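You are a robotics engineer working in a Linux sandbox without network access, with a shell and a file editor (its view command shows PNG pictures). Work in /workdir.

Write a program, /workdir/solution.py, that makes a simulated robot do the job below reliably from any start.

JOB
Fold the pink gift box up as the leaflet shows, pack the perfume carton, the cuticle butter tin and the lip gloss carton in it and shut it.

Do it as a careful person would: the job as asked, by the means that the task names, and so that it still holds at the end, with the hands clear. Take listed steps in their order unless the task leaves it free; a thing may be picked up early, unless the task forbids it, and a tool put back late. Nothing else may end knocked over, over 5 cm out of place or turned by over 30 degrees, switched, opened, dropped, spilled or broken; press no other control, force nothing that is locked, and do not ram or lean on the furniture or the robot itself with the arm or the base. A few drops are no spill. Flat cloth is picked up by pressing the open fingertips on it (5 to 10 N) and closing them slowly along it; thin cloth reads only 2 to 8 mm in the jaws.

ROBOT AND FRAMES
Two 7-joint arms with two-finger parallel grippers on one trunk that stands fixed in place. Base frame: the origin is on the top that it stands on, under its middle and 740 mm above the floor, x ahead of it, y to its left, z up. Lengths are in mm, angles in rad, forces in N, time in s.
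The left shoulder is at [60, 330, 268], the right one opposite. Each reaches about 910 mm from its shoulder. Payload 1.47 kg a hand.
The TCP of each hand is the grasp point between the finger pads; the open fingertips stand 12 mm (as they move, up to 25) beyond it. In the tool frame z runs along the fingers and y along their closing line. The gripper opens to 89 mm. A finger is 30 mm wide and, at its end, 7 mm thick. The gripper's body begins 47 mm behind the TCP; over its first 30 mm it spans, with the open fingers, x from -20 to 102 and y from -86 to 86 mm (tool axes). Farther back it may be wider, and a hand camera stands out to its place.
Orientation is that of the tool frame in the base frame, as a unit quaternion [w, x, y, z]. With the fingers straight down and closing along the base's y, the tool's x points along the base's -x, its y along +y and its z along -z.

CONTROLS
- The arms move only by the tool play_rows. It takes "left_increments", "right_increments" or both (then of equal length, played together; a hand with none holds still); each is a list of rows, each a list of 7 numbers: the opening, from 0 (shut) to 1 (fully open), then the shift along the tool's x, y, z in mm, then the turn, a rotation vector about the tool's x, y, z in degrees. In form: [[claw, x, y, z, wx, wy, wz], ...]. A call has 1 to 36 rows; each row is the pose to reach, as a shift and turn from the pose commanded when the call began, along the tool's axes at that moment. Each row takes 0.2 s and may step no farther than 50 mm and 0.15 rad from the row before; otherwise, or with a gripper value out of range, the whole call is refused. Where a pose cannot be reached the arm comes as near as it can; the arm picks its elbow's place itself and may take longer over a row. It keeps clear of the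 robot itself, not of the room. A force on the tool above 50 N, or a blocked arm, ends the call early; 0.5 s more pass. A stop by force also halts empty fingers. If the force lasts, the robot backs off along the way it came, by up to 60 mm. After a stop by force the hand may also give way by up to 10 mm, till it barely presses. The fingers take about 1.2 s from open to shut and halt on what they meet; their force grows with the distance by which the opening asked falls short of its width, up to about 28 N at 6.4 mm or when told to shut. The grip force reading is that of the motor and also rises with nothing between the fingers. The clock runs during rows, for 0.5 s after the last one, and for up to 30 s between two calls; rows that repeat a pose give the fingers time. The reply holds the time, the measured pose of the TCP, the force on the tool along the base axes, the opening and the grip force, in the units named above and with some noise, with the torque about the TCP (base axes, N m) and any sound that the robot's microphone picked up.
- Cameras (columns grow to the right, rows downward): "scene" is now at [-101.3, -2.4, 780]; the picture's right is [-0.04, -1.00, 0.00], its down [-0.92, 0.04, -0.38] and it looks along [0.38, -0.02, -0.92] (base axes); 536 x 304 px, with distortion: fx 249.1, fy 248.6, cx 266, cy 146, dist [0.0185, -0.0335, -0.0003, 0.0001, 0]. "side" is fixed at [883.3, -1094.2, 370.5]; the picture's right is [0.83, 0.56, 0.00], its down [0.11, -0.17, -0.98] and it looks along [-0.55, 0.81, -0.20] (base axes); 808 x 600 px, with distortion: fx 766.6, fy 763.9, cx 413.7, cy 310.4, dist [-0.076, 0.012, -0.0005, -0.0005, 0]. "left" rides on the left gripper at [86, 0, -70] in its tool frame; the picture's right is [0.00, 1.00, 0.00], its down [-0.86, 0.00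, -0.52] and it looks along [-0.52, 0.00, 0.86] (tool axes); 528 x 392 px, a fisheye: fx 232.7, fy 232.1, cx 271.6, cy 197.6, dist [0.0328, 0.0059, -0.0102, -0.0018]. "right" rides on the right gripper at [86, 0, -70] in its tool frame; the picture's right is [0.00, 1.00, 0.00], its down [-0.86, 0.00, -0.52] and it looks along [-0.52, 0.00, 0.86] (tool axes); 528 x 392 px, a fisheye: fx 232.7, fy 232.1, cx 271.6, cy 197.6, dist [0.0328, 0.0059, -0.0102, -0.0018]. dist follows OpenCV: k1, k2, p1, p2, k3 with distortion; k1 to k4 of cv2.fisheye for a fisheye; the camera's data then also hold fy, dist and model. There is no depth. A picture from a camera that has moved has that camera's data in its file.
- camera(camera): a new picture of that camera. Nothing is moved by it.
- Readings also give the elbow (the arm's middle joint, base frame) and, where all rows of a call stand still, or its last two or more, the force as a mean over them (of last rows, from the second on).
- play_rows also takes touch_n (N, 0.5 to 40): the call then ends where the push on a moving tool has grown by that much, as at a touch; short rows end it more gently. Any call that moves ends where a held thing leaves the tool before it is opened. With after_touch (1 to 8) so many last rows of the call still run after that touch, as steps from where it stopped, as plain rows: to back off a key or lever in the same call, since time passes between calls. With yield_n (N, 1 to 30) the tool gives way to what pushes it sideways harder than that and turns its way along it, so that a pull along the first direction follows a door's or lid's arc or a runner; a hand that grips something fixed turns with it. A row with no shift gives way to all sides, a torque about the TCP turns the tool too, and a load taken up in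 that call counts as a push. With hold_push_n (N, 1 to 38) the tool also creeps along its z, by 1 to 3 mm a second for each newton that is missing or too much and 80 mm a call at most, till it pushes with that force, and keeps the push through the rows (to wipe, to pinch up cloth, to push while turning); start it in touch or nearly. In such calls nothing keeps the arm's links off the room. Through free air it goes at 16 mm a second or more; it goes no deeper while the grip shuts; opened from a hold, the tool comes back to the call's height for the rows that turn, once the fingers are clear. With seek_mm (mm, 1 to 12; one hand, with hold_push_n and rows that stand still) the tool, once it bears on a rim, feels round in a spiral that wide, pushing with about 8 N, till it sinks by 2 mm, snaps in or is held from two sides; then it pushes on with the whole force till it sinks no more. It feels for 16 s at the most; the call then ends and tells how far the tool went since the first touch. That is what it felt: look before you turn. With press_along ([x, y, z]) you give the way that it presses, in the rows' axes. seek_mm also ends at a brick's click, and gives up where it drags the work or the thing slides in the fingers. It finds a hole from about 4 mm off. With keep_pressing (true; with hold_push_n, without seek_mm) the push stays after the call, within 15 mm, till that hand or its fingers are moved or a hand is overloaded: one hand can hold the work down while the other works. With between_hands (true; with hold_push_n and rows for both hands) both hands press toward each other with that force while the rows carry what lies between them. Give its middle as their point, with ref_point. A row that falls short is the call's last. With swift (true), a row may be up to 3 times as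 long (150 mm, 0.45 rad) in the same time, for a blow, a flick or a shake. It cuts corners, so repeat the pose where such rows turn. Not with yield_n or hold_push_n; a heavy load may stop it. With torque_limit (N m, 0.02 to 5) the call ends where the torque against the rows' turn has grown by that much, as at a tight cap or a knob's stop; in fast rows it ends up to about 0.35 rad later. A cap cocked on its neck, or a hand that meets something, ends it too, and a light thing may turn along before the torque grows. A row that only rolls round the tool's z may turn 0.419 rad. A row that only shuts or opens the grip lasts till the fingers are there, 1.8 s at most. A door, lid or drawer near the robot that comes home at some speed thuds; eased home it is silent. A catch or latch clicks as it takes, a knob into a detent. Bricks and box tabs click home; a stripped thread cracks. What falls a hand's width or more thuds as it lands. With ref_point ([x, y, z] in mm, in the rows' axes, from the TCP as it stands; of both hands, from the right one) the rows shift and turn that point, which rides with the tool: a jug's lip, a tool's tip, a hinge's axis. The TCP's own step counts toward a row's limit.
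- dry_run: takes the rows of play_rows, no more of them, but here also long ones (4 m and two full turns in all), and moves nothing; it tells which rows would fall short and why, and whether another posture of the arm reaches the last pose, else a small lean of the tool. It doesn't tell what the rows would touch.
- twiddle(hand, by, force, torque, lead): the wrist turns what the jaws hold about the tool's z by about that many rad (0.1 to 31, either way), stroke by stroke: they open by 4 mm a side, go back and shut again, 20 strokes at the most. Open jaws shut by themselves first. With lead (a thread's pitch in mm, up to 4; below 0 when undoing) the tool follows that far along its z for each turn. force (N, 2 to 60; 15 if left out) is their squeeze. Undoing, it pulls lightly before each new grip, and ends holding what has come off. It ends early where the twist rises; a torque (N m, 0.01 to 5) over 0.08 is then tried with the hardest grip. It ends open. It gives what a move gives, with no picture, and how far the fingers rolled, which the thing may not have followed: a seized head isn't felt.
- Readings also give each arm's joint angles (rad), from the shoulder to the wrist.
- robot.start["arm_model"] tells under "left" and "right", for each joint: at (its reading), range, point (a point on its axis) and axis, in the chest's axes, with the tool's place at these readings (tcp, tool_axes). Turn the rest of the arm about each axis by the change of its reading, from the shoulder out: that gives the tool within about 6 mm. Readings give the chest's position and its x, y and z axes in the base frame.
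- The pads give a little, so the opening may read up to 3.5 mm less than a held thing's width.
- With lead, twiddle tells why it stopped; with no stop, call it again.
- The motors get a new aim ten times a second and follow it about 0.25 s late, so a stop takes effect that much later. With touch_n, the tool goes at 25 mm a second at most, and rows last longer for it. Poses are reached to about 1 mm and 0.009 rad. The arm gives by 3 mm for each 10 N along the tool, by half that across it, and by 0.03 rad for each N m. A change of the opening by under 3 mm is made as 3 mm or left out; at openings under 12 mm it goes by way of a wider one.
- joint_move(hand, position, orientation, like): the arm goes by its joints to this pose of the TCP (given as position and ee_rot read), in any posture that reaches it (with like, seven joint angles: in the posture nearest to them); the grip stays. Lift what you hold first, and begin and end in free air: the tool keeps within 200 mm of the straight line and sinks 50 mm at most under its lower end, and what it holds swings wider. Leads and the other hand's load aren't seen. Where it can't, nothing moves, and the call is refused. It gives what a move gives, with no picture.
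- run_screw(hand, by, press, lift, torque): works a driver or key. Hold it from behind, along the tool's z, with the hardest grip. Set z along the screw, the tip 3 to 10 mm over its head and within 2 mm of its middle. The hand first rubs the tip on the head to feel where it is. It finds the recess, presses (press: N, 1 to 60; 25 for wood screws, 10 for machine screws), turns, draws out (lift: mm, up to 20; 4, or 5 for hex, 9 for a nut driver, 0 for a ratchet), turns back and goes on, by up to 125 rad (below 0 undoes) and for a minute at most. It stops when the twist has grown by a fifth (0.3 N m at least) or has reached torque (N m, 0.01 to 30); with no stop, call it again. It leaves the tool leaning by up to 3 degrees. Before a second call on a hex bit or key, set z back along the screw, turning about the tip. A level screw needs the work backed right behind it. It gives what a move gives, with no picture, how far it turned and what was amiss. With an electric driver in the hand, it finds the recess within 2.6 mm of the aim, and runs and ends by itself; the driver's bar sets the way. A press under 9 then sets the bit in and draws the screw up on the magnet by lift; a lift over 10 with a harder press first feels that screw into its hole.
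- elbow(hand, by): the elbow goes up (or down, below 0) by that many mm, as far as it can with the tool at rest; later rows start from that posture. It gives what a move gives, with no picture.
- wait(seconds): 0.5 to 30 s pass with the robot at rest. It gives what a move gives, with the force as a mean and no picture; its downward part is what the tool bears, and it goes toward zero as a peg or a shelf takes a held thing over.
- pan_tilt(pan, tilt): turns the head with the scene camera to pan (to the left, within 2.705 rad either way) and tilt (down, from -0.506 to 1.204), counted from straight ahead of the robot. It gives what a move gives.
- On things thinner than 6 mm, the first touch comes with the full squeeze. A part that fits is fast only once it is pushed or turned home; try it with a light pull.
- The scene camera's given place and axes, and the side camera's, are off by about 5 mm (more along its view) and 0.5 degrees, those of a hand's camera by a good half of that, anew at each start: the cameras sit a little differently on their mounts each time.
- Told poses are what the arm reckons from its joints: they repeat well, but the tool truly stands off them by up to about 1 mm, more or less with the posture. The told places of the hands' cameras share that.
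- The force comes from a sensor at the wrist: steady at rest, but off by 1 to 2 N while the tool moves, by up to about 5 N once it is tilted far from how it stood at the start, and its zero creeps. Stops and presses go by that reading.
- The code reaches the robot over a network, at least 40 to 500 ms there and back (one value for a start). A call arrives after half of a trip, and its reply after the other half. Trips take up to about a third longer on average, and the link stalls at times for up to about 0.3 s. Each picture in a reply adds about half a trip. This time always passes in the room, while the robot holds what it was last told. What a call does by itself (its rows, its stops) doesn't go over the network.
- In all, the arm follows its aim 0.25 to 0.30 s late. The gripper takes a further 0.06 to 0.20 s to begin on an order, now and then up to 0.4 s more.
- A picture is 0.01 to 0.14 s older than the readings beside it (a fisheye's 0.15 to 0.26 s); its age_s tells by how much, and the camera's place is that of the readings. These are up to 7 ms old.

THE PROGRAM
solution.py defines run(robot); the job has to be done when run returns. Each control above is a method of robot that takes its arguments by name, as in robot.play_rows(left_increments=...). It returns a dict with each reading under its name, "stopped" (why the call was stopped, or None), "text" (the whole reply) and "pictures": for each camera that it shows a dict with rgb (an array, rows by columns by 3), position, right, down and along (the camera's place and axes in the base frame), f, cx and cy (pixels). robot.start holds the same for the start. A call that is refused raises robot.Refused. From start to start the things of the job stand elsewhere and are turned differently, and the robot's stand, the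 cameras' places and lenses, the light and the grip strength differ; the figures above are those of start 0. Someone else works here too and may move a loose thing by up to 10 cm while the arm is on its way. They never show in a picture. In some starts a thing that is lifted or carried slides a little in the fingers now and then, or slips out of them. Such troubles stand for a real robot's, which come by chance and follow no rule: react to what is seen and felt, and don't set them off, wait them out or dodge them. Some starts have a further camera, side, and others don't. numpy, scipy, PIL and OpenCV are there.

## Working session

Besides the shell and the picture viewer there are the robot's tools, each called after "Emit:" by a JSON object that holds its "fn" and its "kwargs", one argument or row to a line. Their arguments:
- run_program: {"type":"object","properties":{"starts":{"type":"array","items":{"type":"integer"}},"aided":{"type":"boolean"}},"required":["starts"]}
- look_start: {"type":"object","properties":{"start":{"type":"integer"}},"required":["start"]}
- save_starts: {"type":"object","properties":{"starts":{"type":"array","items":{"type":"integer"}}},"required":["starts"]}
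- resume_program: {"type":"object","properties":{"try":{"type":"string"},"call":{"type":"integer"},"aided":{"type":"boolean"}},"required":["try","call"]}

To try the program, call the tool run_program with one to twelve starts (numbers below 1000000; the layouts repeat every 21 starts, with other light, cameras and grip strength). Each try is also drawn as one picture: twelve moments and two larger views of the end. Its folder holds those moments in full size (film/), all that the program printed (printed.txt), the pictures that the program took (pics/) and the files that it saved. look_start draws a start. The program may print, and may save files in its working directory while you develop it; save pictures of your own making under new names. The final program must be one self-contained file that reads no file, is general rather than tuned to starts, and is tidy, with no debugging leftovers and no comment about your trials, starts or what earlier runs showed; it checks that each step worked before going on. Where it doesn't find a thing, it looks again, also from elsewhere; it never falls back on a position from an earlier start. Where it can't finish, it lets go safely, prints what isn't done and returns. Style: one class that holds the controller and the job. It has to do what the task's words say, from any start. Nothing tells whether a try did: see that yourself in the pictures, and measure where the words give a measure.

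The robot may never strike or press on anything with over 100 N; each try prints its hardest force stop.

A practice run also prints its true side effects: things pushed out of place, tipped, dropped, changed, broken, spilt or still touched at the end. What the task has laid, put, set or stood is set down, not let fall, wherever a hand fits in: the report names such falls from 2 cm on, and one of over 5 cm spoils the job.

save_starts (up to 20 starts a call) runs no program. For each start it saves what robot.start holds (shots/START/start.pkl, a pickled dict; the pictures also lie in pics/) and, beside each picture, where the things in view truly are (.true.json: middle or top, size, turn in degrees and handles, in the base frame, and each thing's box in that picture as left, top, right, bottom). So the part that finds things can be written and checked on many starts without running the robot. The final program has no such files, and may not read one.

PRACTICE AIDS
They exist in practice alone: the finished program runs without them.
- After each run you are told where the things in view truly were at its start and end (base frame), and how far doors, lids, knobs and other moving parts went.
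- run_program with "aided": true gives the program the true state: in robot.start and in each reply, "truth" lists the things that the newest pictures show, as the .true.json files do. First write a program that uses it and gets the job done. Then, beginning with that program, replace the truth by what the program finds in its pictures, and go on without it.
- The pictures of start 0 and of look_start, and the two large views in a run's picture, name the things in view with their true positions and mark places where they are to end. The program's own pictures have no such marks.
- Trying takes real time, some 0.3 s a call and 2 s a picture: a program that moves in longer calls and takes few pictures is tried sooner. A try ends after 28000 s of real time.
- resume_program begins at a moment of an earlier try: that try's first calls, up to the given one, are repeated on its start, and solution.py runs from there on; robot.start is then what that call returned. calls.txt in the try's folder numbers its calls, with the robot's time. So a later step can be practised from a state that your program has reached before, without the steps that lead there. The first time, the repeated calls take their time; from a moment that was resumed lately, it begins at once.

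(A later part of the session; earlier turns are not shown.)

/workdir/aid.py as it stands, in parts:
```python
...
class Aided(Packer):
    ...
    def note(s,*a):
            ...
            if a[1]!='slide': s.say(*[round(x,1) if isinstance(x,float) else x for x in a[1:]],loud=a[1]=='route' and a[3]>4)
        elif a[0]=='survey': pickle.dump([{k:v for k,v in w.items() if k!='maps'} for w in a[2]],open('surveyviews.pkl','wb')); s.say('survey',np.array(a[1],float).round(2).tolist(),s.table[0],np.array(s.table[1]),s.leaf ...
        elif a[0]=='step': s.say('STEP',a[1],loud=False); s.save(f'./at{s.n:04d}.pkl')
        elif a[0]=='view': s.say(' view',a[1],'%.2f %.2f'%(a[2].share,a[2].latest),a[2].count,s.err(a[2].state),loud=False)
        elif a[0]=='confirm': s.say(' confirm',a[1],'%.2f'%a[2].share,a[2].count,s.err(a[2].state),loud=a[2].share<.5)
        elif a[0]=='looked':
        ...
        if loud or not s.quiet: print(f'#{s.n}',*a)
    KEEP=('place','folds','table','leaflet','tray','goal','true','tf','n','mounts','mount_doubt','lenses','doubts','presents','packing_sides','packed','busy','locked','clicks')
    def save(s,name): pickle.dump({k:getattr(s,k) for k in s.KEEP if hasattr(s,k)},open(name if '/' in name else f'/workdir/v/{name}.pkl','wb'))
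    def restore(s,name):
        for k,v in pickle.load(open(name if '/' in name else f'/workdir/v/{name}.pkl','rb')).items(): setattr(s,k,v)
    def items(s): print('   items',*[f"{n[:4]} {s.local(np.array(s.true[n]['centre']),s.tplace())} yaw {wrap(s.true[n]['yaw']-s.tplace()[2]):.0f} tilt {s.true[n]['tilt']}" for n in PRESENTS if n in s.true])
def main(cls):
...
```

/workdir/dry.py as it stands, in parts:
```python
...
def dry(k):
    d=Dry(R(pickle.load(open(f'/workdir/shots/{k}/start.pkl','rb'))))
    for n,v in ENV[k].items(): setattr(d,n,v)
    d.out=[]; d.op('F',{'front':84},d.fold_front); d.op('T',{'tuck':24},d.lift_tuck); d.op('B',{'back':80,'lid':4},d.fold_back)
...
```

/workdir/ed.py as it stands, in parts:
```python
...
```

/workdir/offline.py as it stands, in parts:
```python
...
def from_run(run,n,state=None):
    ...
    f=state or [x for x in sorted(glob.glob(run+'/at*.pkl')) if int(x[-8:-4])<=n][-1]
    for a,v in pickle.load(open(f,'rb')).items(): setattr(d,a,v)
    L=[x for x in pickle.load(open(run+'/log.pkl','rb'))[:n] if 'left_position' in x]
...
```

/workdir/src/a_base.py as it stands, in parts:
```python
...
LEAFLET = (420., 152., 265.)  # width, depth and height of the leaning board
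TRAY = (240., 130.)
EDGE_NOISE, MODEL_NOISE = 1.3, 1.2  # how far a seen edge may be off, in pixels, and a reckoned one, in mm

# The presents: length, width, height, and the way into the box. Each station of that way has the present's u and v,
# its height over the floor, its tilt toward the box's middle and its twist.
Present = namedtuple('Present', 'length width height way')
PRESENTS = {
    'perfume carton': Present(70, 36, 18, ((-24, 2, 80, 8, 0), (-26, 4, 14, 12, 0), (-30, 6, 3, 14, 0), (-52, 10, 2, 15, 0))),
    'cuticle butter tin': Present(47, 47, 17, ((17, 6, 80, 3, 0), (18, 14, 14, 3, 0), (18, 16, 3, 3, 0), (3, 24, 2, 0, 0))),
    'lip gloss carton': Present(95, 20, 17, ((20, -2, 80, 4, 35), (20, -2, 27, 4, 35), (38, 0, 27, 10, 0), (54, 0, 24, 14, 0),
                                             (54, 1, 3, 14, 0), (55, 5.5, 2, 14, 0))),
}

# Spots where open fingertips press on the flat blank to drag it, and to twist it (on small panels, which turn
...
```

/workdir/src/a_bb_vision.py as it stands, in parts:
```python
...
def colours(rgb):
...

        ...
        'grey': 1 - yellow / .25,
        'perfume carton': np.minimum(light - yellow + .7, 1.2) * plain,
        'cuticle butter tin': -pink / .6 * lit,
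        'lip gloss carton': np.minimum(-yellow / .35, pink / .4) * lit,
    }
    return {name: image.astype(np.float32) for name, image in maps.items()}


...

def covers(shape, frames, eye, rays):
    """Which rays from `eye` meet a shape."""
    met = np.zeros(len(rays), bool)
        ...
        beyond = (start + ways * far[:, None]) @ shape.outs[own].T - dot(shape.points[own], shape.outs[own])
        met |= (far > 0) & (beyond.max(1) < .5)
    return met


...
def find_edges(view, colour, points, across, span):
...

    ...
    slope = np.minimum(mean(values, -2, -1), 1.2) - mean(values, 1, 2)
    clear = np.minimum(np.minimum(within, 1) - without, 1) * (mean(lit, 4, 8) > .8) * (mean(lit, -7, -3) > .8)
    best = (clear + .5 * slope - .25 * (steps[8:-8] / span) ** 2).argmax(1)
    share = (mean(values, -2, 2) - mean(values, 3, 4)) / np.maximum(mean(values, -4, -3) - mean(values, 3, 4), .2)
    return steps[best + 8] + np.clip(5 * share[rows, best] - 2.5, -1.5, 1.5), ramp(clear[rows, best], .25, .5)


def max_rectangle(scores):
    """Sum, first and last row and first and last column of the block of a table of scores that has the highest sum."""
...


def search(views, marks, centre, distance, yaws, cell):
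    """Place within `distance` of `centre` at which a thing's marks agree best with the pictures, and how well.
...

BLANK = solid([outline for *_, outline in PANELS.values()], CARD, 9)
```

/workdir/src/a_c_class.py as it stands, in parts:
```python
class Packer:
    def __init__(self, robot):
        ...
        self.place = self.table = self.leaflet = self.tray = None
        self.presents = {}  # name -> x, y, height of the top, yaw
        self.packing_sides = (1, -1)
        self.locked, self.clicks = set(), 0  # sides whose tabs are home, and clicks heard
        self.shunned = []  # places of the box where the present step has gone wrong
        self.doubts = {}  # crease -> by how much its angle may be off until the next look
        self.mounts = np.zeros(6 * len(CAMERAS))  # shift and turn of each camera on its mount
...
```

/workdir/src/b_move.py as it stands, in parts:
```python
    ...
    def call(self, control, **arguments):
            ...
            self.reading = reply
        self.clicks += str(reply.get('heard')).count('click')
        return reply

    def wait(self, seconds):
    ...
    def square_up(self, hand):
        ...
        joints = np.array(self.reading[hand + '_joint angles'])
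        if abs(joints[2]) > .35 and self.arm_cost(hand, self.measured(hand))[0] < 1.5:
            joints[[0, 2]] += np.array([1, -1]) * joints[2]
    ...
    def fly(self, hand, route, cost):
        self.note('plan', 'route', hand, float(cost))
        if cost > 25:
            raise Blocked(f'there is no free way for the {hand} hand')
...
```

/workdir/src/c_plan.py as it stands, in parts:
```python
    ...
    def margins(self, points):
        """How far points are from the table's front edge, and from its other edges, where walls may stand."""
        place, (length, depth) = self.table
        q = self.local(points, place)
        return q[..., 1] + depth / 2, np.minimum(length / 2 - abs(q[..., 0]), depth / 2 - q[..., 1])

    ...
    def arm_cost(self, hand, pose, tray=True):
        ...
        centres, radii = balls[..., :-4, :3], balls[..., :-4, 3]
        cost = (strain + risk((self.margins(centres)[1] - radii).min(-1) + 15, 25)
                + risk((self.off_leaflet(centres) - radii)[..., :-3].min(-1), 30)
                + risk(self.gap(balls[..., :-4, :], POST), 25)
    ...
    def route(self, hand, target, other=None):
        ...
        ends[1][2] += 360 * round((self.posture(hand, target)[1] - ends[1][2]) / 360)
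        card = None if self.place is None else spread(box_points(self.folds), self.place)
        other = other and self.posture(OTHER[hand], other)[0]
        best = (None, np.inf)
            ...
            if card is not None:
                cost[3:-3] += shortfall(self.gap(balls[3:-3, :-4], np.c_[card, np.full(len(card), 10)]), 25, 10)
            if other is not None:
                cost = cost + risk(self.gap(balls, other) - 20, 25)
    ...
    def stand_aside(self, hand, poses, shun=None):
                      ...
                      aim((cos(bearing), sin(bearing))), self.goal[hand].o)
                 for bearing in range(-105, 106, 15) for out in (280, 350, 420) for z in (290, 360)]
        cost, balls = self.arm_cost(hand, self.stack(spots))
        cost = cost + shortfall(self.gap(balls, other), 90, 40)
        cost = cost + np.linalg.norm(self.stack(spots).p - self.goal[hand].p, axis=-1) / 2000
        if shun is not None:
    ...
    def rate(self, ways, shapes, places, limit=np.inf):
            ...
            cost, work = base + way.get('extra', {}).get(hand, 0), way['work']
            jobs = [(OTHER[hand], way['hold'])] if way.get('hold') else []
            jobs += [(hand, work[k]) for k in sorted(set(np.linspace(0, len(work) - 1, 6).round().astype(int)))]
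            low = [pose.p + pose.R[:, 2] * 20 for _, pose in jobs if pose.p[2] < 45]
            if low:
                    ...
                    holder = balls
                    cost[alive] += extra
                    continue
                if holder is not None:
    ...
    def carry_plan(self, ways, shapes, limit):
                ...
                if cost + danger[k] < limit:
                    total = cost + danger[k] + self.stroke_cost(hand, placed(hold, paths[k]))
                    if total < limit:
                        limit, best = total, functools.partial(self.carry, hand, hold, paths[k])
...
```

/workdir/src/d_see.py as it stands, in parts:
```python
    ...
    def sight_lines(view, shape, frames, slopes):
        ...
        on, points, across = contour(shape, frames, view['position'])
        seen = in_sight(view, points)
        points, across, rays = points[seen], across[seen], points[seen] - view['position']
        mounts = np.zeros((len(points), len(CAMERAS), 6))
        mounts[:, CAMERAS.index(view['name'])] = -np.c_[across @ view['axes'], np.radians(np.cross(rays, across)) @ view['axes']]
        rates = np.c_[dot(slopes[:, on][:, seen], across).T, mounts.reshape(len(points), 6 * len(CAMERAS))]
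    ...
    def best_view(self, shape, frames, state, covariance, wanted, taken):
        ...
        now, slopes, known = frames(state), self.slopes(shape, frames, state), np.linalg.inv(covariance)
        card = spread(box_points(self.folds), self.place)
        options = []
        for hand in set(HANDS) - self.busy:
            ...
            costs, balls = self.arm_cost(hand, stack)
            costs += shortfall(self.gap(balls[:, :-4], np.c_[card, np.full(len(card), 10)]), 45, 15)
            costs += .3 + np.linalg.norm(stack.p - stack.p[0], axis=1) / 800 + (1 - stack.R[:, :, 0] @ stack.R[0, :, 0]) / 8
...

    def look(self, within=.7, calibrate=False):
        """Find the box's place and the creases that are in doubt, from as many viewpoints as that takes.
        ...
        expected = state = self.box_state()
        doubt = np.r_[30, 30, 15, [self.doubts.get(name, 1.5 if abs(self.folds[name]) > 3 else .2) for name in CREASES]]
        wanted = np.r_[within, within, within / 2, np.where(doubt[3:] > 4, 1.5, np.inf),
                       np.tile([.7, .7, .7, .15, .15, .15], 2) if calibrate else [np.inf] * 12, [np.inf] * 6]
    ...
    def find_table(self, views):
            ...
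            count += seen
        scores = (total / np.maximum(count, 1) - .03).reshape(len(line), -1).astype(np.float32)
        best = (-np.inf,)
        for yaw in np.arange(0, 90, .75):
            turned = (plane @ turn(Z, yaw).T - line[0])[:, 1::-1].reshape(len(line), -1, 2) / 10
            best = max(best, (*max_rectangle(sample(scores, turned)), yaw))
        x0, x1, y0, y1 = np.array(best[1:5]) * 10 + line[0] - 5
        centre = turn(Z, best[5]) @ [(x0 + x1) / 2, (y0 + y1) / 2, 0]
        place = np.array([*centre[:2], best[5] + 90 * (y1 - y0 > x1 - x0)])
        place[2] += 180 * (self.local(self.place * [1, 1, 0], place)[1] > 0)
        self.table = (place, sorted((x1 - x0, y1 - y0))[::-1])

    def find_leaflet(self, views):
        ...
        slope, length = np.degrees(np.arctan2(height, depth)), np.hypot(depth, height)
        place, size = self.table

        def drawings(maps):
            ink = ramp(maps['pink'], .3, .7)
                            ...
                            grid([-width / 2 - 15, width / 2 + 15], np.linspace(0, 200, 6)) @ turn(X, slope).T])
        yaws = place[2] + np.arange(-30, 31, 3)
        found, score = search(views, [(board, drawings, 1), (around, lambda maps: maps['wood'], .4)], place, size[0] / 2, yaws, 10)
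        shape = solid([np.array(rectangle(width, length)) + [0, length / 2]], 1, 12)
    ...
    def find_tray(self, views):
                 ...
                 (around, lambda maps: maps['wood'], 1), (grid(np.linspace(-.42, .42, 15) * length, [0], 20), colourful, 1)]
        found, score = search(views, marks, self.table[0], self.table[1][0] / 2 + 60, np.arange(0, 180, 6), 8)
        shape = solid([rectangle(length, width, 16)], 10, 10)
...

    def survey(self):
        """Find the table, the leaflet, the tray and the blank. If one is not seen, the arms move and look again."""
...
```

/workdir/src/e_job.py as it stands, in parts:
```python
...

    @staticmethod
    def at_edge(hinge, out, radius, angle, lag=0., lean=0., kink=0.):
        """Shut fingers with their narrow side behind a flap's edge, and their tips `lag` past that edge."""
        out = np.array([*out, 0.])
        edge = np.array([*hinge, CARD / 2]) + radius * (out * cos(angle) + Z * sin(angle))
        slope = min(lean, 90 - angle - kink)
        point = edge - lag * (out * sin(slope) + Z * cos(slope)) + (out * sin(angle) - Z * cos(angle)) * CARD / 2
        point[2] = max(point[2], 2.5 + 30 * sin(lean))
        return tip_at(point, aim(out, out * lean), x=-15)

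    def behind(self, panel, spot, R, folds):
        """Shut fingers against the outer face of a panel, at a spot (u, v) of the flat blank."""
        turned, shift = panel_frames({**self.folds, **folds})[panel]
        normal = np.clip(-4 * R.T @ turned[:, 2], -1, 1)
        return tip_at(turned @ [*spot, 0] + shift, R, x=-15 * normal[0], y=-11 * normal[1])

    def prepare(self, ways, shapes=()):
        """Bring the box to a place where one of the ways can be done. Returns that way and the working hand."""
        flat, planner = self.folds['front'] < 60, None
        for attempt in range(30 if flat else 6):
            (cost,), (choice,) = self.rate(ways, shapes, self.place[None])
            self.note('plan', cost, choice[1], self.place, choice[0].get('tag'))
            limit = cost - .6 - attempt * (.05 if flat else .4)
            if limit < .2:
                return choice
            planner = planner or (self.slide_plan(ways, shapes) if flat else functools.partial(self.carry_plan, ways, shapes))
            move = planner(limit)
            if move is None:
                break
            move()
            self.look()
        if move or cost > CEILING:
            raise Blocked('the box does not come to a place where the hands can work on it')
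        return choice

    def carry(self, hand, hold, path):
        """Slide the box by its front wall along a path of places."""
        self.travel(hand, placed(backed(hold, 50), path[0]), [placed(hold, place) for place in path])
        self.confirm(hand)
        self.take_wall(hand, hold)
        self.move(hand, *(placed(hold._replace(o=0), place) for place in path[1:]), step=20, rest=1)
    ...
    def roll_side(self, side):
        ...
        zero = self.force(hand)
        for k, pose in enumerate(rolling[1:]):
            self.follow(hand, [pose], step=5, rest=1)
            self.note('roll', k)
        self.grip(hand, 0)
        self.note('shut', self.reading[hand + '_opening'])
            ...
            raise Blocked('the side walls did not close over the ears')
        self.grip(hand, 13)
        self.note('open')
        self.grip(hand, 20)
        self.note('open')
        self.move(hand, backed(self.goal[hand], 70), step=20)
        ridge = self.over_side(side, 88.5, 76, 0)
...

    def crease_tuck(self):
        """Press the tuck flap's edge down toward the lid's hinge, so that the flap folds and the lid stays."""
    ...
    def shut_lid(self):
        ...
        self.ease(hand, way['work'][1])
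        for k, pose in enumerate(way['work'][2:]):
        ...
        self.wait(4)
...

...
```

```bash
cd /workdir && cp -r src v/src_0330 && python - <<'E'
from ed import Ed
with Ed('src/a_base.py') as rep:
    rep("TRAY = (240., 130.)\n","TABLE, TRAY = (1220., 810.), (240., 130.)\n")
    rep("""# The presents: length, width, height, and the way into the box. Each station of that way has the present's u and v,
# its height over the floor, its tilt toward the box's middle and its twist.
Present = namedtuple('Present', 'length width height way')
PRESENTS = {
    'perfume carton': Present(70, 36, 18, ((-24, 2, 80, 8, 0), (-26, 4, 14, 12, 0), (-30, 6, 3, 14, 0), (-52, 10, 2, 15, 0))),
    'cuticle butter tin': Present(47, 47, 17, ((17, 6, 80, 3, 0), (18, 14, 14, 3, 0), (18, 16, 3, 3, 0), (3, 24, 2, 0, 0))),
    'lip gloss carton': Present(95, 20, 17, ((20, -2, 80, 4, 35), (20, -2, 27, 4, 35), (38, 0, 27, 10, 0), (54, 0, 24, 14, 0),
                                             (54, 1, 3, 14, 0), (55, 5.5, 2, 14, 0))),
}
""","""# The presents: their size, how far down from the top their colour shows, and the way into the box. Each station of
# that way has the present's u and v, its height over the floor, its tilt toward the box's middle and its twist.
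Present = namedtuple('Present', 'length width height shown way')
PRESENTS = {
    'perfume carton': Present(70, 36, 18, 1, ((-24, 0, 80, 8, 0), (-26, 2, 14, 12, 0), (-30, 6, 4, 14, 0), (-52, 10, 3, 15, 0))),
    'cuticle butter tin': Present(47, 47, 17, 7, ((17, 6, 80, 3, 0), (18, 14, 14, 3, 0), (18, 16, 4, 3, 0), (3, 22, 3, 0, 0))),
    'lip gloss carton': Present(95, 20, 17, 17, ((14, -4, 80, 4, 45), (14, -4, 29, 4, 45), (36, 0, 29, 10, 0), (54, 0, 26, 14, 0),
                                                 (54, 2, 4, 14, 0), (55, 9, 3, 14, 0))),
}
""")
with Ed('src/a_bb_vision.py') as rep:
    rep("""        'perfume carton': np.minimum(light - yellow + .7, 1.2) * plain,
        'cuticle butter tin': -pink / .6 * lit,
        'lip gloss carton': np.minimum(-yellow / .35, pink / .4) * lit,
""","""        'perfume carton': ramp(light, -.4, .15) * ramp(yellow, 0, .07) * ramp(yellow, .31, .22) * plain,
        'cuticle butter tin': ramp(-pink, .1, .6),
        'lip gloss carton': np.minimum(ramp(-yellow - pink / 4, 0, .09), ramp(pink, .03, .17)),
""")
    rep('''def covers(shape, frames, eye, rays):
    """Which rays from `eye` meet a shape."""''','''def covers(shape, frames, eye, rays, length=np.inf):
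    """Which rays from `eye` meet a shape within so many times their length."""''')
    rep("met |= (far > 0) & (beyond.max(1) < .5)","met |= (far > 0) & (far < length) & (beyond.max(1) < .5)")
    rep("""    clear = np.minimum(np.minimum(within, 1) - without, 1) * (mean(lit, 4, 8) > .8) * (mean(lit, -7, -3) > .8)
""","""    clear = np.minimum(np.minimum(within, 1) - without, 1)
    if colour not in PRESENTS:
        clear *= (mean(lit, 4, 8) > .8) & (mean(lit, -7, -3) > .8)
""")
    s=open('src/a_bb_vision.py').read(); a=s.index('def max_rectangle'); b=s.index('def search(')
    rep(s[a:b],'')
    rep("""BLANK = solid(""",'''def present_shape(present):
    """The coloured part of a present, and the function that gives its frame."""
    outline = rectangle(present.length, present.width, present.width / 2 * (present.length == present.width))
    return solid([outline], present.shown, 5), lying(4 + present.height - present.shown)


BLANK = solid(''')
with Ed('src/a_c_class.py') as rep:
    rep("""        self.presents = {}  # name -> x, y, height of the top, yaw
""","""        self.presents = {}  # name -> place
        self.picked = None  # the hand that has a present, and the pose in which it took it
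""")
    rep("""        self.doubts = {}""","""        self.caution = 0  # further room to leave round the arms, once one of them has brushed something
        self.doubts = {}""")
with Ed('src/b_move.py') as rep:
    rep("""        self.clicks += str(reply.get('heard')).count('click')
""","""        self.clicks += str(reply.get('heard')).count('click')
        self.caution = min(self.caution + 5 * ('leant on' in reply['text']), 20)
""")
    rep("if cost > 25:","if cost > 9:")
    rep("""        if abs(joints[2]) > .35 and self.arm_cost(hand, self.measured(hand))[0] < 1.5:""","""        if abs(joints[2]) > .3 and self.arm_cost(hand, self.measured(hand))[0] < 3:""")
with Ed('src/c_plan.py') as rep:
    rep("""        place, (length, depth) = self.table
        q = self.local(points, place)
""","""        q, (length, depth) = self.local(points, self.table), TABLE
""")
    rep("""        cost = (strain + risk((self.margins(centres)[1] - radii).min(-1) + 15, 25)
                + risk((self.off_leaflet(centres) - radii)[..., :-3].min(-1), 30)""","""        cost = (strain + risk((self.margins(centres)[1] - radii).min(-1) - self.caution, 20)
                + risk((self.off_leaflet(centres) - radii)[..., :-3].min(-1) - self.caution, 30)""")
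    rep("""    @staticmethod
    def stack(poses):""",'''    def card(self, radius):
        """Balls along all edges and creases of the box."""
        points = rim(BLANK, box_frames(self.box_state()))[::2]
        return np.c_[points, np.full(len(points), radius)]

    @staticmethod
    def stack(poses):''')
    rep("""        card = None if self.place is None else spread(box_points(self.folds), self.place)
""","""        card = None if self.place is None else self.card(30 if self.picked else 5)
""")
    rep("""np.c_[card, np.full(len(card), 10)]), 25, 10)
""","""card), 25, 10)
            if self.picked:
                cost += shortfall(self.margins(self.stack(way).p)[0], 50, 40)
""")
    rep("""                 for bearing in range(-105, 106, 15) for out in (280, 350, 420) for z in (290, 360)]""",
        """                 for bearing in range(-105, 106, 15) for out in (280, 350, 420, 490, 560) for z in (220, 290, 360)]""")
    rep("""        cost = cost + shortfall(self.gap(balls, other), 90, 40)
""","""        cost = 2 * cost + shortfall(self.gap(balls, other), 90, 40)
        if self.place is not None:
            cost = cost + shortfall(self.gap(balls, self.card(0)), 110, 60)
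""")
    rep("""            jobs = [(OTHER[hand], way['hold'])] if way.get('hold') else []
            jobs += [(hand, work[k]) for k in sorted(set(np.linspace(0, len(work) - 1, 6).round().astype(int)))]
""","""            jobs = [(OTHER[hand], pose) for pose in (backed(way['hold'], 75), way['hold'])] if way.get('hold') else []
            jobs += [(hand, work[k]) for k in sorted(set(np.linspace(0, len(work) - 1, 6).round().astype(int)))]
            jobs += [(hand, backed(work[0], 30)), (hand, backed(work[-1], 60))]
""")
    rep("""                    cost[alive] += extra
""","""                    cost[alive] += .6 * extra
""")
    rep("""                    total = cost + danger[k] + self.stroke_cost(hand, placed(hold, paths[k]))
""","""                    total = cost + danger[k] + max(self.stroke_cost(hand, placed(pose, paths[k][ends]))
                                                   for pose, ends in ((hold, ...), (backed(hold, 50), [0, 5, -1])))
""")
with Ed('src/d_see.py') as rep:
    rep("""    @staticmethod
    def sight_lines(view, shape, frames, slopes):""","""    def sight_lines(self, view, shape, frames, slopes):""")
    rep("""        seen = in_sight(view, points)
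        points, across, rays""","""        seen = in_sight(view, points)
        if shape is not BLANK and self.locked:
            seen &= ~covers(BLANK, box_frames(self.box_state()), view['position'], points - view['position'], .98)
        points, across, rays""")
    rep("""        card = spread(box_points(self.folds), self.place)
        options = []""","""        options = []""")
    rep("np.c_[card, np.full(len(card), 10)]), 45, 15)","self.card(10)), 45, 15)")
    rep("""        best = (-np.inf,)
        for yaw in np.arange(0, 90, .75):
            turned = (plane @ turn(Z, yaw).T - line[0])[:, 1::-1].reshape(len(line), -1, 2) / 10
            best = max(best, (*max_rectangle(sample(scores, turned)), yaw))
        x0, x1, y0, y1 = np.array(best[1:5]) * 10 + line[0] - 5
        centre = turn(Z, best[5]) @ [(x0 + x1) / 2, (y0 + y1) / 2, 0]
        place = np.array([*centre[:2], best[5] + 90 * (y1 - y0 > x1 - x0)])
        place[2] += 180 * (self.local(self.place * [1, 1, 0], place)[1] > 0)
        self.table = (place, sorted((x1 - x0, y1 - y0))[::-1])
""","""        options, window = [], [np.clip(size / 20 + .5 - abs(np.arange(-65, 66)), 0, 1) for size in TABLE]
        for yaw in np.arange(0, 180, .75):
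            turned = plane @ turn(Z, yaw).T
            sums = cv2.sepFilter2D(sample(scores, (turned[:, 1::-1].reshape(len(line), -1, 2) - line[0]) / 10), -1,
                                   *window[::-1], borderType=cv2.BORDER_CONSTANT)
            options.append((sums.max(), *turned[sums.argmax(), :2], yaw))
        self.table = np.array(max(options)[1:])
        self.table[2] += 180 * (self.local(self.place * [1, 1, 0], self.table)[1] > 0)
""")
    rep("(total / np.maximum(count, 1) - .03)","(total / np.maximum(count, 1))")
    rep("""        place, size = self.table

""","""
""")
    rep("""        yaws = place[2] + np.arange(-30, 31, 3)
        found, score = search(views, [(board, drawings, 1), (around, lambda maps: maps['wood'], .4)], place, size[0] / 2, yaws, 10)""",
"""        marks = [(board, drawings, 1), (around, lambda maps: maps['wood'], .4)]
        found, score = search(views, marks, self.table, TABLE[0] / 2, self.table[2] + np.arange(-30, 31, 3), 10)""")
    rep("self.table[0], self.table[1][0] / 2 + 60,","self.table, TABLE[0] / 2 + 60,")
    rep("""        doubt = np.r_[30, 30, 15, [self.doubts.get(name, 1.5 if abs(self.folds[name]) > 3 else .2) for name in CREASES]]
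""","""        doubt = np.r_[30, 30, 15, [self.doubts.get(name, self.play_in(name)) for name in CREASES]]
""")
    rep("""    def look(self, within""",'''    def play_in(self, crease):
        """By how much a crease may move while it is left alone."""
        firm = self.locked and crease in ('front', 'back') or crease[1] in self.locked and crease[0] != 'wing'
        return .2 if firm or abs(self.folds[crease]) < 3 else 1.5

    def look(self, within''')
    rep("""    def survey(self):""",'''    def sight(self, name, view, centre, distance):
        """Note the place of a present, if a picture shows it within a distance of `centre`."""
        def colour(maps):
            return 2 * maps[name] - 1
        present = PRESENTS[name]
        shape, frames = present_shape(present)
        top = (shape.points + Z * (4 + present.height - present.shown * 1.5 + present.shown))[::2]
        marks = [(np.vstack([top - 4 * shape.outs[::2], top * [.5, .3, 1]]), colour, 1),
                 (top + 9 * shape.outs[::2], lambda maps: -colour(maps), .7)]
        yaws = np.arange(0, 180, 180 if present.length == present.width else 6)
        found, score = search([view], marks, centre, distance, yaws, 3)
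        fit = self.fit([view], shape, frames, name, found, (4, 4, 4))
        self.note('sight', name, score, fit, view)
        if score > .8 and fit.share > .4:
            self.presents[name] = fit.state
        return score > .8 and fit.share > .4

    def locate(self, name):
        """Look for a present where it should be, then on the tray, in the box and between the two, then all round."""
        shape, frames = present_shape(PRESENTS[name])
        covariance = block_diag(np.diag([400., 400, 100]), self.mount_doubt)
        wanted, taken = np.r_[.6, .6, [np.inf] * 19], []
        last, between = self.presents.pop(name, self.tray), (self.tray + self.place) / 2
        around = [between + shift for shift in grid((-220, 220), (-220, 220))]
        for place in (last, last, self.tray, self.place, between, *around):
            taken.append(self.best_view(shape, frames, place, covariance, wanted, taken))
            for other in PRESENTS:
                self.sight(other, taken[-1], place, 400)
            if name in self.presents:
                return
        raise Failed(f'the {name} cannot be found')

    def survey(self):''')
with Ed('src/e_job.py') as rep:
    s=open('src/e_job.py').read()
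    a=s.index("    @staticmethod\n    def grasp("); b=s.index("    def crease_tuck")
    rep(s[a:b],'''    @staticmethod
    def grasp(present, pitch, tilt=0):
        """The hand on a present, in a frame under its middle with x along its length."""
        return tip_at((0, 0, 3.5 + 15 * sin(pitch)), aim(X, (pitch, tilt)), present.width)

    def way_in(self, present, pitch, side):
        """Poses of the box frame that take a present down into the box, the camera toward the front."""
        grasp, tip, poses = self.grasp(present, pitch), max(pitch - 21, 0), []
        for u, v, height, tilt, twist in present.way:
            R = turn(Y, -tilt * np.sign(u) * side) @ turn(Z, twist * side - 90) @ turn(Y, -tip)
            height += CARD + present.width / 2 * sin(tilt) + present.length / 2 * sin(tip)
            poses.append(Pose([side * u, v, height] + R @ grasp.p, R @ grasp.R, 0))
        return poses

    def pick_plan(self, name, hand, pitch):
        """Cost of the best grip of one hand on a present, and that grip in the present's frame."""
        present, place = PRESENTS[name], self.presents[name]
        inside = (abs(self.local(place * [1, 1, 0], self.place)) < [85, 52, 1]).all()
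        options = [placed(shifted(self.grasp(present, pitch, tilt), Z * 4)._replace(o=present.width + 16), (0, 0, by))
                   for by in range(0, 360, 15 if present.length == present.width else 180) for tilt in (0, -13, 13)[:1 + 2 * inside]]
        grips = self.stack([placed(option, place) for option in options])
        cost, balls = self.arm_cost(hand, grips, tray=False)
        cost = np.maximum(cost, self.arm_cost(hand, backed(grips, 100))[0])
        if inside:
            cost += shortfall(self.gap(balls, self.card(0)), 0, 5)
        fingers = grips.p[:, None] + grid((-15, 0, 15), np.array([-1, 1]) * (present.width / 2 + 14)) @ np.swapaxes(grips.R, 1, 2)
        for other in set(self.presents) - {name}:
            beyond = abs(self.local(fingers, self.presents[other])[..., :2]) - np.array(PRESENTS[other][:2]) / 2
            cost += shortfall(beyond.max(-1).min(-1), 8, 8)
        return cost.min(), options[cost.argmin()]

    def pick_up(self, name, hand, grip, then):
        """Check from just above a present that it is still there, feel for what it lies on, grip it and lift it."""
        planned = self.presents[name]
        self.travel(hand, placed(backed(grip, 100), planned), [placed(grip, planned), *then])
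        if not self.sight(name, self.view(hand), planned, 15):
            raise Blocked(f'the {name} is not where it was')
        grip = placed(grip, np.r_[self.presents[name][:2], planned[2] + wrap(2 * (self.presents[name][2] - planned[2])) / 2])
        self.move(hand, backed(grip, 35), rest=1)
        if not self.move(hand, grip, shifted(grip, -Z * 12), step=3, touch_n=3) or self.goal[hand].p[2] > grip.p[2] + 6:
            raise Blocked(f'the fingers did not come down beside the {name}')
        self.move(hand, shifted(self.goal[hand], Z * 3.5), rest=1)
        self.picked = (hand, self.goal[hand])
        self.busy.add(hand)
        self.grip(hand, 0)
        self.note('grip', self.reading[hand + '_opening'], self.picked[1].p - grip.p)
        self.move(hand, shifted(self.goal[hand], Z * 15), shifted(backed(self.goal[hand], 40), Z * 15), step=15, rest=2)
        self.check_grip(hand)

    def check_grip(self, hand):
        if self.measured(hand).o < 10:
            self.picked = None
            raise Blocked('the present is not between the fingers')

    def set_down(self, hand):
        """Lower the present until it is borne, and let go of it."""
        self.move(hand, shifted(self.goal[hand], -Z * 16), step=1.5, touch_n=3)
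        self.note('down', self.local(self.goal[hand].p, self.place), self.reading[hand + '_opening'])
        self.grip(hand, self.measured(hand).o + 6)
        self.picked = None
        self.withdraw(hand, 90)

    def pack(self, name):
        present, ways = PRESENTS[name], []
        for pitch, side in itertools.product((12, 21, 30), self.packing_sides):
            extra = {hand: self.pick_plan(name, hand, pitch)[0] + pitch / 100 for hand in HANDS}
            work = [pose._replace(o=present.width) for pose in self.way_in(present, pitch, side)]
            ways.append(dict(work=work, extra=extra, pitch=pitch, side=side, tag=(pitch, side, extra)))
        way, hand = self.prepare(ways) if not self.lies_within(name, 0) else self.rate(ways, (), self.place[None])[1][0]
        poses = self.way_in(present, way['pitch'], way['side'])
        self.pick_up(name, hand, self.pick_plan(name, hand, way['pitch'])[1], [placed(pose, self.place) for pose in poses])
        self.travel(hand, placed(poses[0], self.place))
        self.check_grip(hand)
        self.confirm(hand)
        # A touch well down in the box is the floor or another present. Higher up, it is the rim.
        if self.follow(hand, poses[1:], step=12, touch_n=7) and self.goal[hand].p[2] > poses[-1].p[2] + 32:
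            raise Blocked(f'the {name} does not go into the box')
        self.packing_sides = (way['side'],)
        self.presents[name] = np.r_[spread(np.array([[way['side'] * present.way[-1][0], present.way[-1][1], 0]]), self.place)[0, :2],
                                    self.place[2] + 90]
        self.set_down(hand)

    def lies_within(self, name, margin):
        """Whether a present is in the box, so far from the front and the side walls."""
        outline = self.local(rim(present_shape(PRESENTS[name])[0], lying()(self.presents[name])), self.place)
        return abs(outline[:, 0]).max() < 89 - margin and -56 + margin < outline[:, 1].min() and outline[:, 1].max() < 62

''')
    rep("""        for k, pose in enumerate(rolling[1:]):
            self.follow(hand, [pose], step=5, rest=1)
            self.note('roll', k)
""","""        self.follow(hand, rolling[1:], step=5, rest=1)
        self.note('rolled')
""")
    rep("""        self.grip(hand, 13)
        self.note('open')
        self.grip(hand, 20)
        self.note('open')
""","""        self.move(hand, *[self.goal[hand]._replace(o=opening) for opening in (13, 13, 13, 20)], rest=1)
        self.note('open')
""")
    rep("""        for k, pose in enumerate(way['work'][2:]):
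            self.follow(hand, [pose], step=8, rest=1)
            self.note('shut', keys[k + 1], self.reading[hand + '_gripper_force'])
""","""        for k, pose in enumerate(way['work'][2:]):
            self.follow(hand, [pose], step=8, rest=1)
            self.note('shut', keys[k + 1][0], self.reading[hand + '_gripper_force'])
""")
    rep("""        for hand in sorted(HANDS, key=lambda hand: hand in self.busy):
            with contextlib.suppress(Blocked):
""","""        if self.picked:
            hand, pose = self.picked
            with contextlib.suppress(Blocked):
                self.withdraw(hand, 50)
                self.busy.add(hand)
                self.travel(hand, shifted(backed(pose, 40), Z * 25)._replace(o=0))
                self.move(hand, shifted(pose, Z * 8)._replace(o=0), step=12, touch_n=5)
                self.set_down(hand)
        for hand in sorted(HANDS, key=lambda hand: hand in self.busy):
            with contextlib.suppress(Blocked):
""")
    rep("""    def fold_lid(self):""",'''    def pack_presents(self):
        def packed(name):
            self.locate(name)
            return self.lies_within(name, 8)  # The lid's flaps need room along the walls.
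        for name in PRESENTS:
            self.ensure(f'pack the {name}', functools.partial(packed, name), self.pack, name)

    def fold_lid(self):''')
    rep("""        self.bend('press the lid home', 'lid', 87, self.press_lid)
""","""        self.bend('press the lid home', 'lid', 87, self.press_lid)

    def work(self):
        stages = [('find the things', self.survey), ('fold the box up', self.fold_tray),
                  ('pack the presents', self.pack_presents), ('shut the box', self.fold_lid)]
        try:
            while stages:
                stages[0][1]()
                stages.pop(0)
        except (Failed, Blocked) as trouble:
            print(f'Stopped: {trouble}. Not done: {", ".join(what for what, _ in stages)}.')
            self.let_go()
        else:
            print('The box is folded, packed and shut.')


def run(robot):
    Packer(robot).work()
""")
with Ed('aid.py') as rep:
    rep("s.table[0],np.array(s.table[1]),s.leaflet","s.table,s.leaflet")
    rep("setattr(s,k,v)\n    def items","setattr(s,k,v[0] if k=='table' and isinstance(v,tuple) else v)\n    def items")
    rep("        elif a[0]=='confirm':","""        elif a[0]=='sight':
            _,n,sc,fit,view=a; t=s.true.get(n); e=t and np.r_[fit.state[:2]-t['centre'][:2],wrap(2*(fit.state[2]-t['yaw']))/2*(n[0]!='c')]
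            s.say(' sight',n[:4],view['name'],'%.2f %.2f'%(sc,fit.share),fit.count,e,t and s.local(np.array(t['centre']),s.tplace()),t and (round(wrap(t['yaw']-s.tplace()[2])),t['tilt']),loud=bool(t and sc>.8 and fit.share>.4 and abs(e).max()>5))
        elif a[0]=='confirm':""")
    rep("'locked','clicks')","'locked','clicks','caution','picked')")
with Ed('offline.py') as rep:
    rep("for n,v in ENV[k].items(): setattr(d,n,v)","for n,v in ENV[k].items(): setattr(d,n,v[0] if n=='table' else v)")
    rep("for a,v in pickle.load(open(f,'rb')).items(): setattr(d,a,v)","for a,v in pickle.load(open(f,'rb')).items(): setattr(d,a,v[0] if a=='table' and isinstance(v,tuple) else v)")
with Ed('why.py') as rep:
    rep("poly(rectangle(*d.table[1]),d.table[0],","poly(rectangle(*TABLE),d.table,")
E
python build.py; cat build.py; cat dry.py
```

```text
import glob
open('/workdir/job.py','w').write(''.join(open(f).read() for f in sorted(glob.glob('/workdir/src/*.py'))).rstrip()+'\n')
import sys,time
from offline import *
np.set_printoptions(precision=0,suppress=True)
class Dry(Packer):
    def note(s,*a):
        if a[0]=='plan' and not isinstance(a[1],str): s.last=(a[1],a[2])
    def look(s,*a,**k): pass
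    def carry(s,hand,hold,path): s.place=path[-1].copy(); s.place[2]=wrap(s.place[2]); s.moves+='c'
    def drag(s,spots,shift,twist): s.place=slid(s.place,spots[0],shift,twist); s.moves+='t' if twist else 'd'
    def prepare(s,*a):
        s.choice=super().prepare(*a); raise Stop
    def op(s,name,res,f,*a):
        s.moves=''; t=time.process_time(); bad=''
        try: f(*a)
        except Stop: pass
        except Blocked: bad='!!'
        s.out.append(f'{name}{bad}:{s.moves}{s.last[0]:.1f}{s.last[1][0]}'+(str(s.place).replace(' ]',']').replace('[ ','[').replace('  ',' ') if s.moves else '')); s.folds.update(res)
def dry(k):
    d=Dry(R(pickle.load(open(f'/workdir/shots/{k}/start.pkl','rb'))))
    for n,v in ENV[k].items(): setattr(d,n,v)
    d.out=[]; d.op('F',{'front':84},d.fold_front); d.op('T',{'tuck':24},d.lift_tuck); d.op('B',{'back':80,'lid':4},d.fold_back)
    for s,(w,e) in itertools.product((1,-1),((-1,'front ear'),(1,'back ear'))): d.op(e[0]+'+-'[s<0],{(e,s):82},d.fold_ear,s,w)
    for s in (-1,1):
        d.op('L',{('inner',s):26,('top',s):3},d.lift_side,s); d.op('R',{},d.roll_side,s); d.lock(s)
        if s<0: d.op('tip',{'lid':-13},d.tip_lid_back)
    d.op('CT',{'tuck':88},d.crease_tuck)
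    for s in (1,-1): d.op('W',{('wing',s):89},d.fold_wing,s)
    d.op('S',{'lid':76},d.shut_lid); d.op('P',{},d.press_lid)
    print(k,*d.out,flush=True)
if __name__=='__main__':
    for k in sys.argv[1:]: dry(int(k))
```

```bash
cd /workdir && python - <<'E'
from ed import Ed
with Ed('src/d_see.py') as rep:
    rep("top = (shape.points + Z * (4 + present.height - present.shown * 1.5 + present.shown))[::2]","top = shape.points[::2] * [1, 1, 0] + Z * (4 + present.height)")
with Ed('src/e_job.py') as rep:
    rep("inside = (abs(self.local(place * [1, 1, 0], self.place)) < [85, 52, 1]).all()","inside = self.lies_within(name, 0)")
with Ed('dry.py') as rep:
    rep("setattr(d,n,v)","setattr(d,n,v[0] if n=='table' else v)")
E
python build.py; cat > t.py <<'E'
from pv import *
import time
np.set_printoptions(precision=1,suppress=True,linewidth=200)
# table from the surveys of real runs
for run in ['070_start1','070_start3','070_start10','070_start16','063_start0','063_start2','063_start9']:
    k=int(run.split('start')[1]); d=make(k); V=pickle.load(open(f'runs/{run}/surveyviews.pkl','rb'))
    for v in V: v['maps']=colours(v['rgb'])
    t=time.time(); sc=d.find_room(V); print(k,d.table,ENV[k]['table'][0],d.leaflet,d.tray,np.round(sc,2),round(time.time()-t,1))
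for k in (1,3,10,16):
    T=truth(k); d=make(k); 
    class N(Off):
        def note(s,_,n,sc,fit,view):
            t=T[n]; e=np.r_[fit.state[:2]-t['centre'][:2],wrap(2*(fit.state[2]-t['yaw']))/2*(n[0]!='c')]; print(f' |{n[:3]} {sc:.2f} {fit.share:.2f} {fit.count} {e}',end='')
    d.__class__=N; E=pickle.load(open(f'runs/070_start{k}/end.pkl','rb')); d.mounts,d.mount_doubt=E['mounts'],E['mount_doubt']
    for f in sorted(glob.glob(f'runs/070_start{k}/pics/*t.png'))[-6:-1]:
        v=d.mounted(load_view(f),d.mounts); t=time.time()
        for n in PRESENTS: d.sight(n,v,d.tray,400)
        print(' t',round(time.time()-t,1))
E
python t.py
```

```text
1 [ -60. -130.   90.] [ -94.5 -117.9   85.5] [ -96.6 -139.7   91.1] [237.4 244.3 110.6] [1.2 1. ] 1.3
3 [ 340. -160.  270.] [ 335. -175.  270.] [ 384.8 -169.7  271.4] [ 220.  -549.9   26. ] [1.  1.1] 1.1
10 [-56.6  14.1  45. ] [-49.5  -0.   45. ] [-98.8  30.7  50.6] [388.7  84.7  18.4] [1.1 1.2] 1.2
16 [ 340. -160.  270.] [ 325. -175.  270.] [ 378.7 -250.7  263.2] [ 210.  -542.4   76.9] [0.9 1.1] 1.1
0 [ -63.4 -128.4   88.5] [ -49.9 -123.1   87.8] [ -99.5 -181.2   83.1] [249.1 236.3  84.3] [1.1 0.8] 1.1
2 [ 340. -170.  270.] [ 319.7 -176.7  271.5] [ 393.1 -141.6  266.3] [ 174.6 -542.8    7.3] [1.  0.8] 1.1
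9 [-1.1 84.8 45.8] [34.4 71.2 45.8] [-77.2  55.1  40.6] [509.4 162.8  24.9] [1.2 0.9] 1.1
 |per 1.65 0.91 42 [2.3 0.2 0.2] |cut 1.66 0.89 32 [ 2.4 -0.1 -0. ] |lip 1.65 0.92 46 [1.4 0.  0.2] t 0.1
 |per 1.70 0.91 42 [ 2.  -0.   0.2] |cut 1.63 0.89 32 [ 2.2  0.1 -0. ] |lip 1.70 0.40 46 [-0.6 -0.8 -1.9] t 0.1
 |per 1.65 0.74 42 [6.2 2.7 0.1] |cut 1.65 0.89 32 [ 2.5  0.5 -0. ] |lip 1.70 0.92 46 [1.6 0.5 0.7] t 0.1
 |per 1.62 0.76 42 [1.8 1.5 0.2] |cut 1.63 0.89 32 [ 1.9  1.1 -0. ] |lip 1.70 0.92 46 [1.8 0.9 0.3] t 0.1
 |per 1.67 0.91 42 [1.4 0.  0.2] |cut 1.67 0.89 32 [ 1.4 -0.2 -0. ] |lip 1.05 0.62 46 [ 1.4 -0.5 -0.4] t 0.1
 |per 1.64 0.91 42 [0.1 2.4 0.6] |cut 0.68 0.78 32 [-0.   2.6  0. ] |lip 1.69 0.84 46 [-0.   1.4 -0.2] t 0.1
 |per 1.70 0.91 42 [ 1.4  2.5 -0.1] |cut 0.66 0.58 32 [1.6 1.  0. ] |lip 1.70 0.48 46 [ 2.2  0.4 -1.9] t 0.1
 |per 1.67 0.91 42 [ 0.4  2.8 -0. ] |cut 1.64 0.89 32 [0.7 3.2 0. ] |lip 1.70 0.90 46 [-0.1  1.9 -0. ] t 0.1
 |per 1.53 0.91 42 [1.4 1.9 0.8] |cut 1.64 0.89 32 [1.6 2.2 0. ] |lip 0.36 0.00 0 [ 3.  5. -2.] t 0.1
 |per 1.69 0.91 42 [0.5 2.8 0. ] |cut 1.66 0.89 32 [0.8 3.1 0. ] |lip 1.69 0.54 46 [ 1.4  3.9 -1. ] t 0.1
 |per 1.67 0.89 42 [-2.   0.6  0.4] |cut 1.63 0.89 32 [-2.2  1.3  0. ] |lip 1.52 0.86 46 [-1.9  0.9  0.5] t 0.1
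 |per 1.66 0.91 42 [-0.2  0.6  0.1] |cut 1.68 0.89 32 [-0.1  0.4  0. ] |lip 1.57 0.88 46 [ 0.8 -0.  -0. ] t 0.1
 |per 1.59 0.91 42 [-0.2  0.5  0.3] |cut 1.69 0.89 32 [-0.7  1.4  0. ] |lip 1.69 0.92 46 [0.5 0.3 0. ] t 0.1
 |per 1.69 0.83 42 [0.2 1.5 0.2] |cut 1.68 0.89 32 [-0.1  1.6  0. ] |lip 1.11 0.86 46 [0.7 1.2 0.5] t 0.1
 |per 1.63 0.78 42 [-2.1  0.3  0.4] |cut 1.63 0.89 32 [-2.   0.3  0. ] |lip 1.70 0.54 46 [-2.3  0.2  0.5] t 0.1
 |per 1.69 0.91 42 [-2.3 -0.9  0.2] |cut 1.67 0.89 32 [-2.4 -0.3  0. ] |lip 1.56 0.80 46 [-3.4 -0.7 -0.8] t 0.1
 |per 1.68 0.91 42 [-1.2 -0.2  0.1] |cut 1.64 0.75 32 [-0.7  0.4  0. ] |lip 1.64 0.82 46 [-1.3  0.1  0.2] t 0.1
 |per 1.61 0.85 42 [-2.  -0.5  0.3] |cut 1.67 0.89 32 [-2.3 -0.4  0. ] |lip 1.70 0.88 46 [-2.3 -0.4  0.4] t 0.1
 |per 1.69 0.91 42 [-1.6 -1.1  0.6] |cut 1.57 0.89 32 [-1.5 -0.5  0. ] |lip 1.32 0.26 46 [ -5.2  -8.9 -17.1] t 0.2
 |per 1.39 0.70 42 [-1.9 -0.3  0.1] |cut 1.67 0.89 32 [-2.2 -0.1  0. ] |lip 1.70 0.60 46 [-1.7 -0.2  1.9] t 0.1
```

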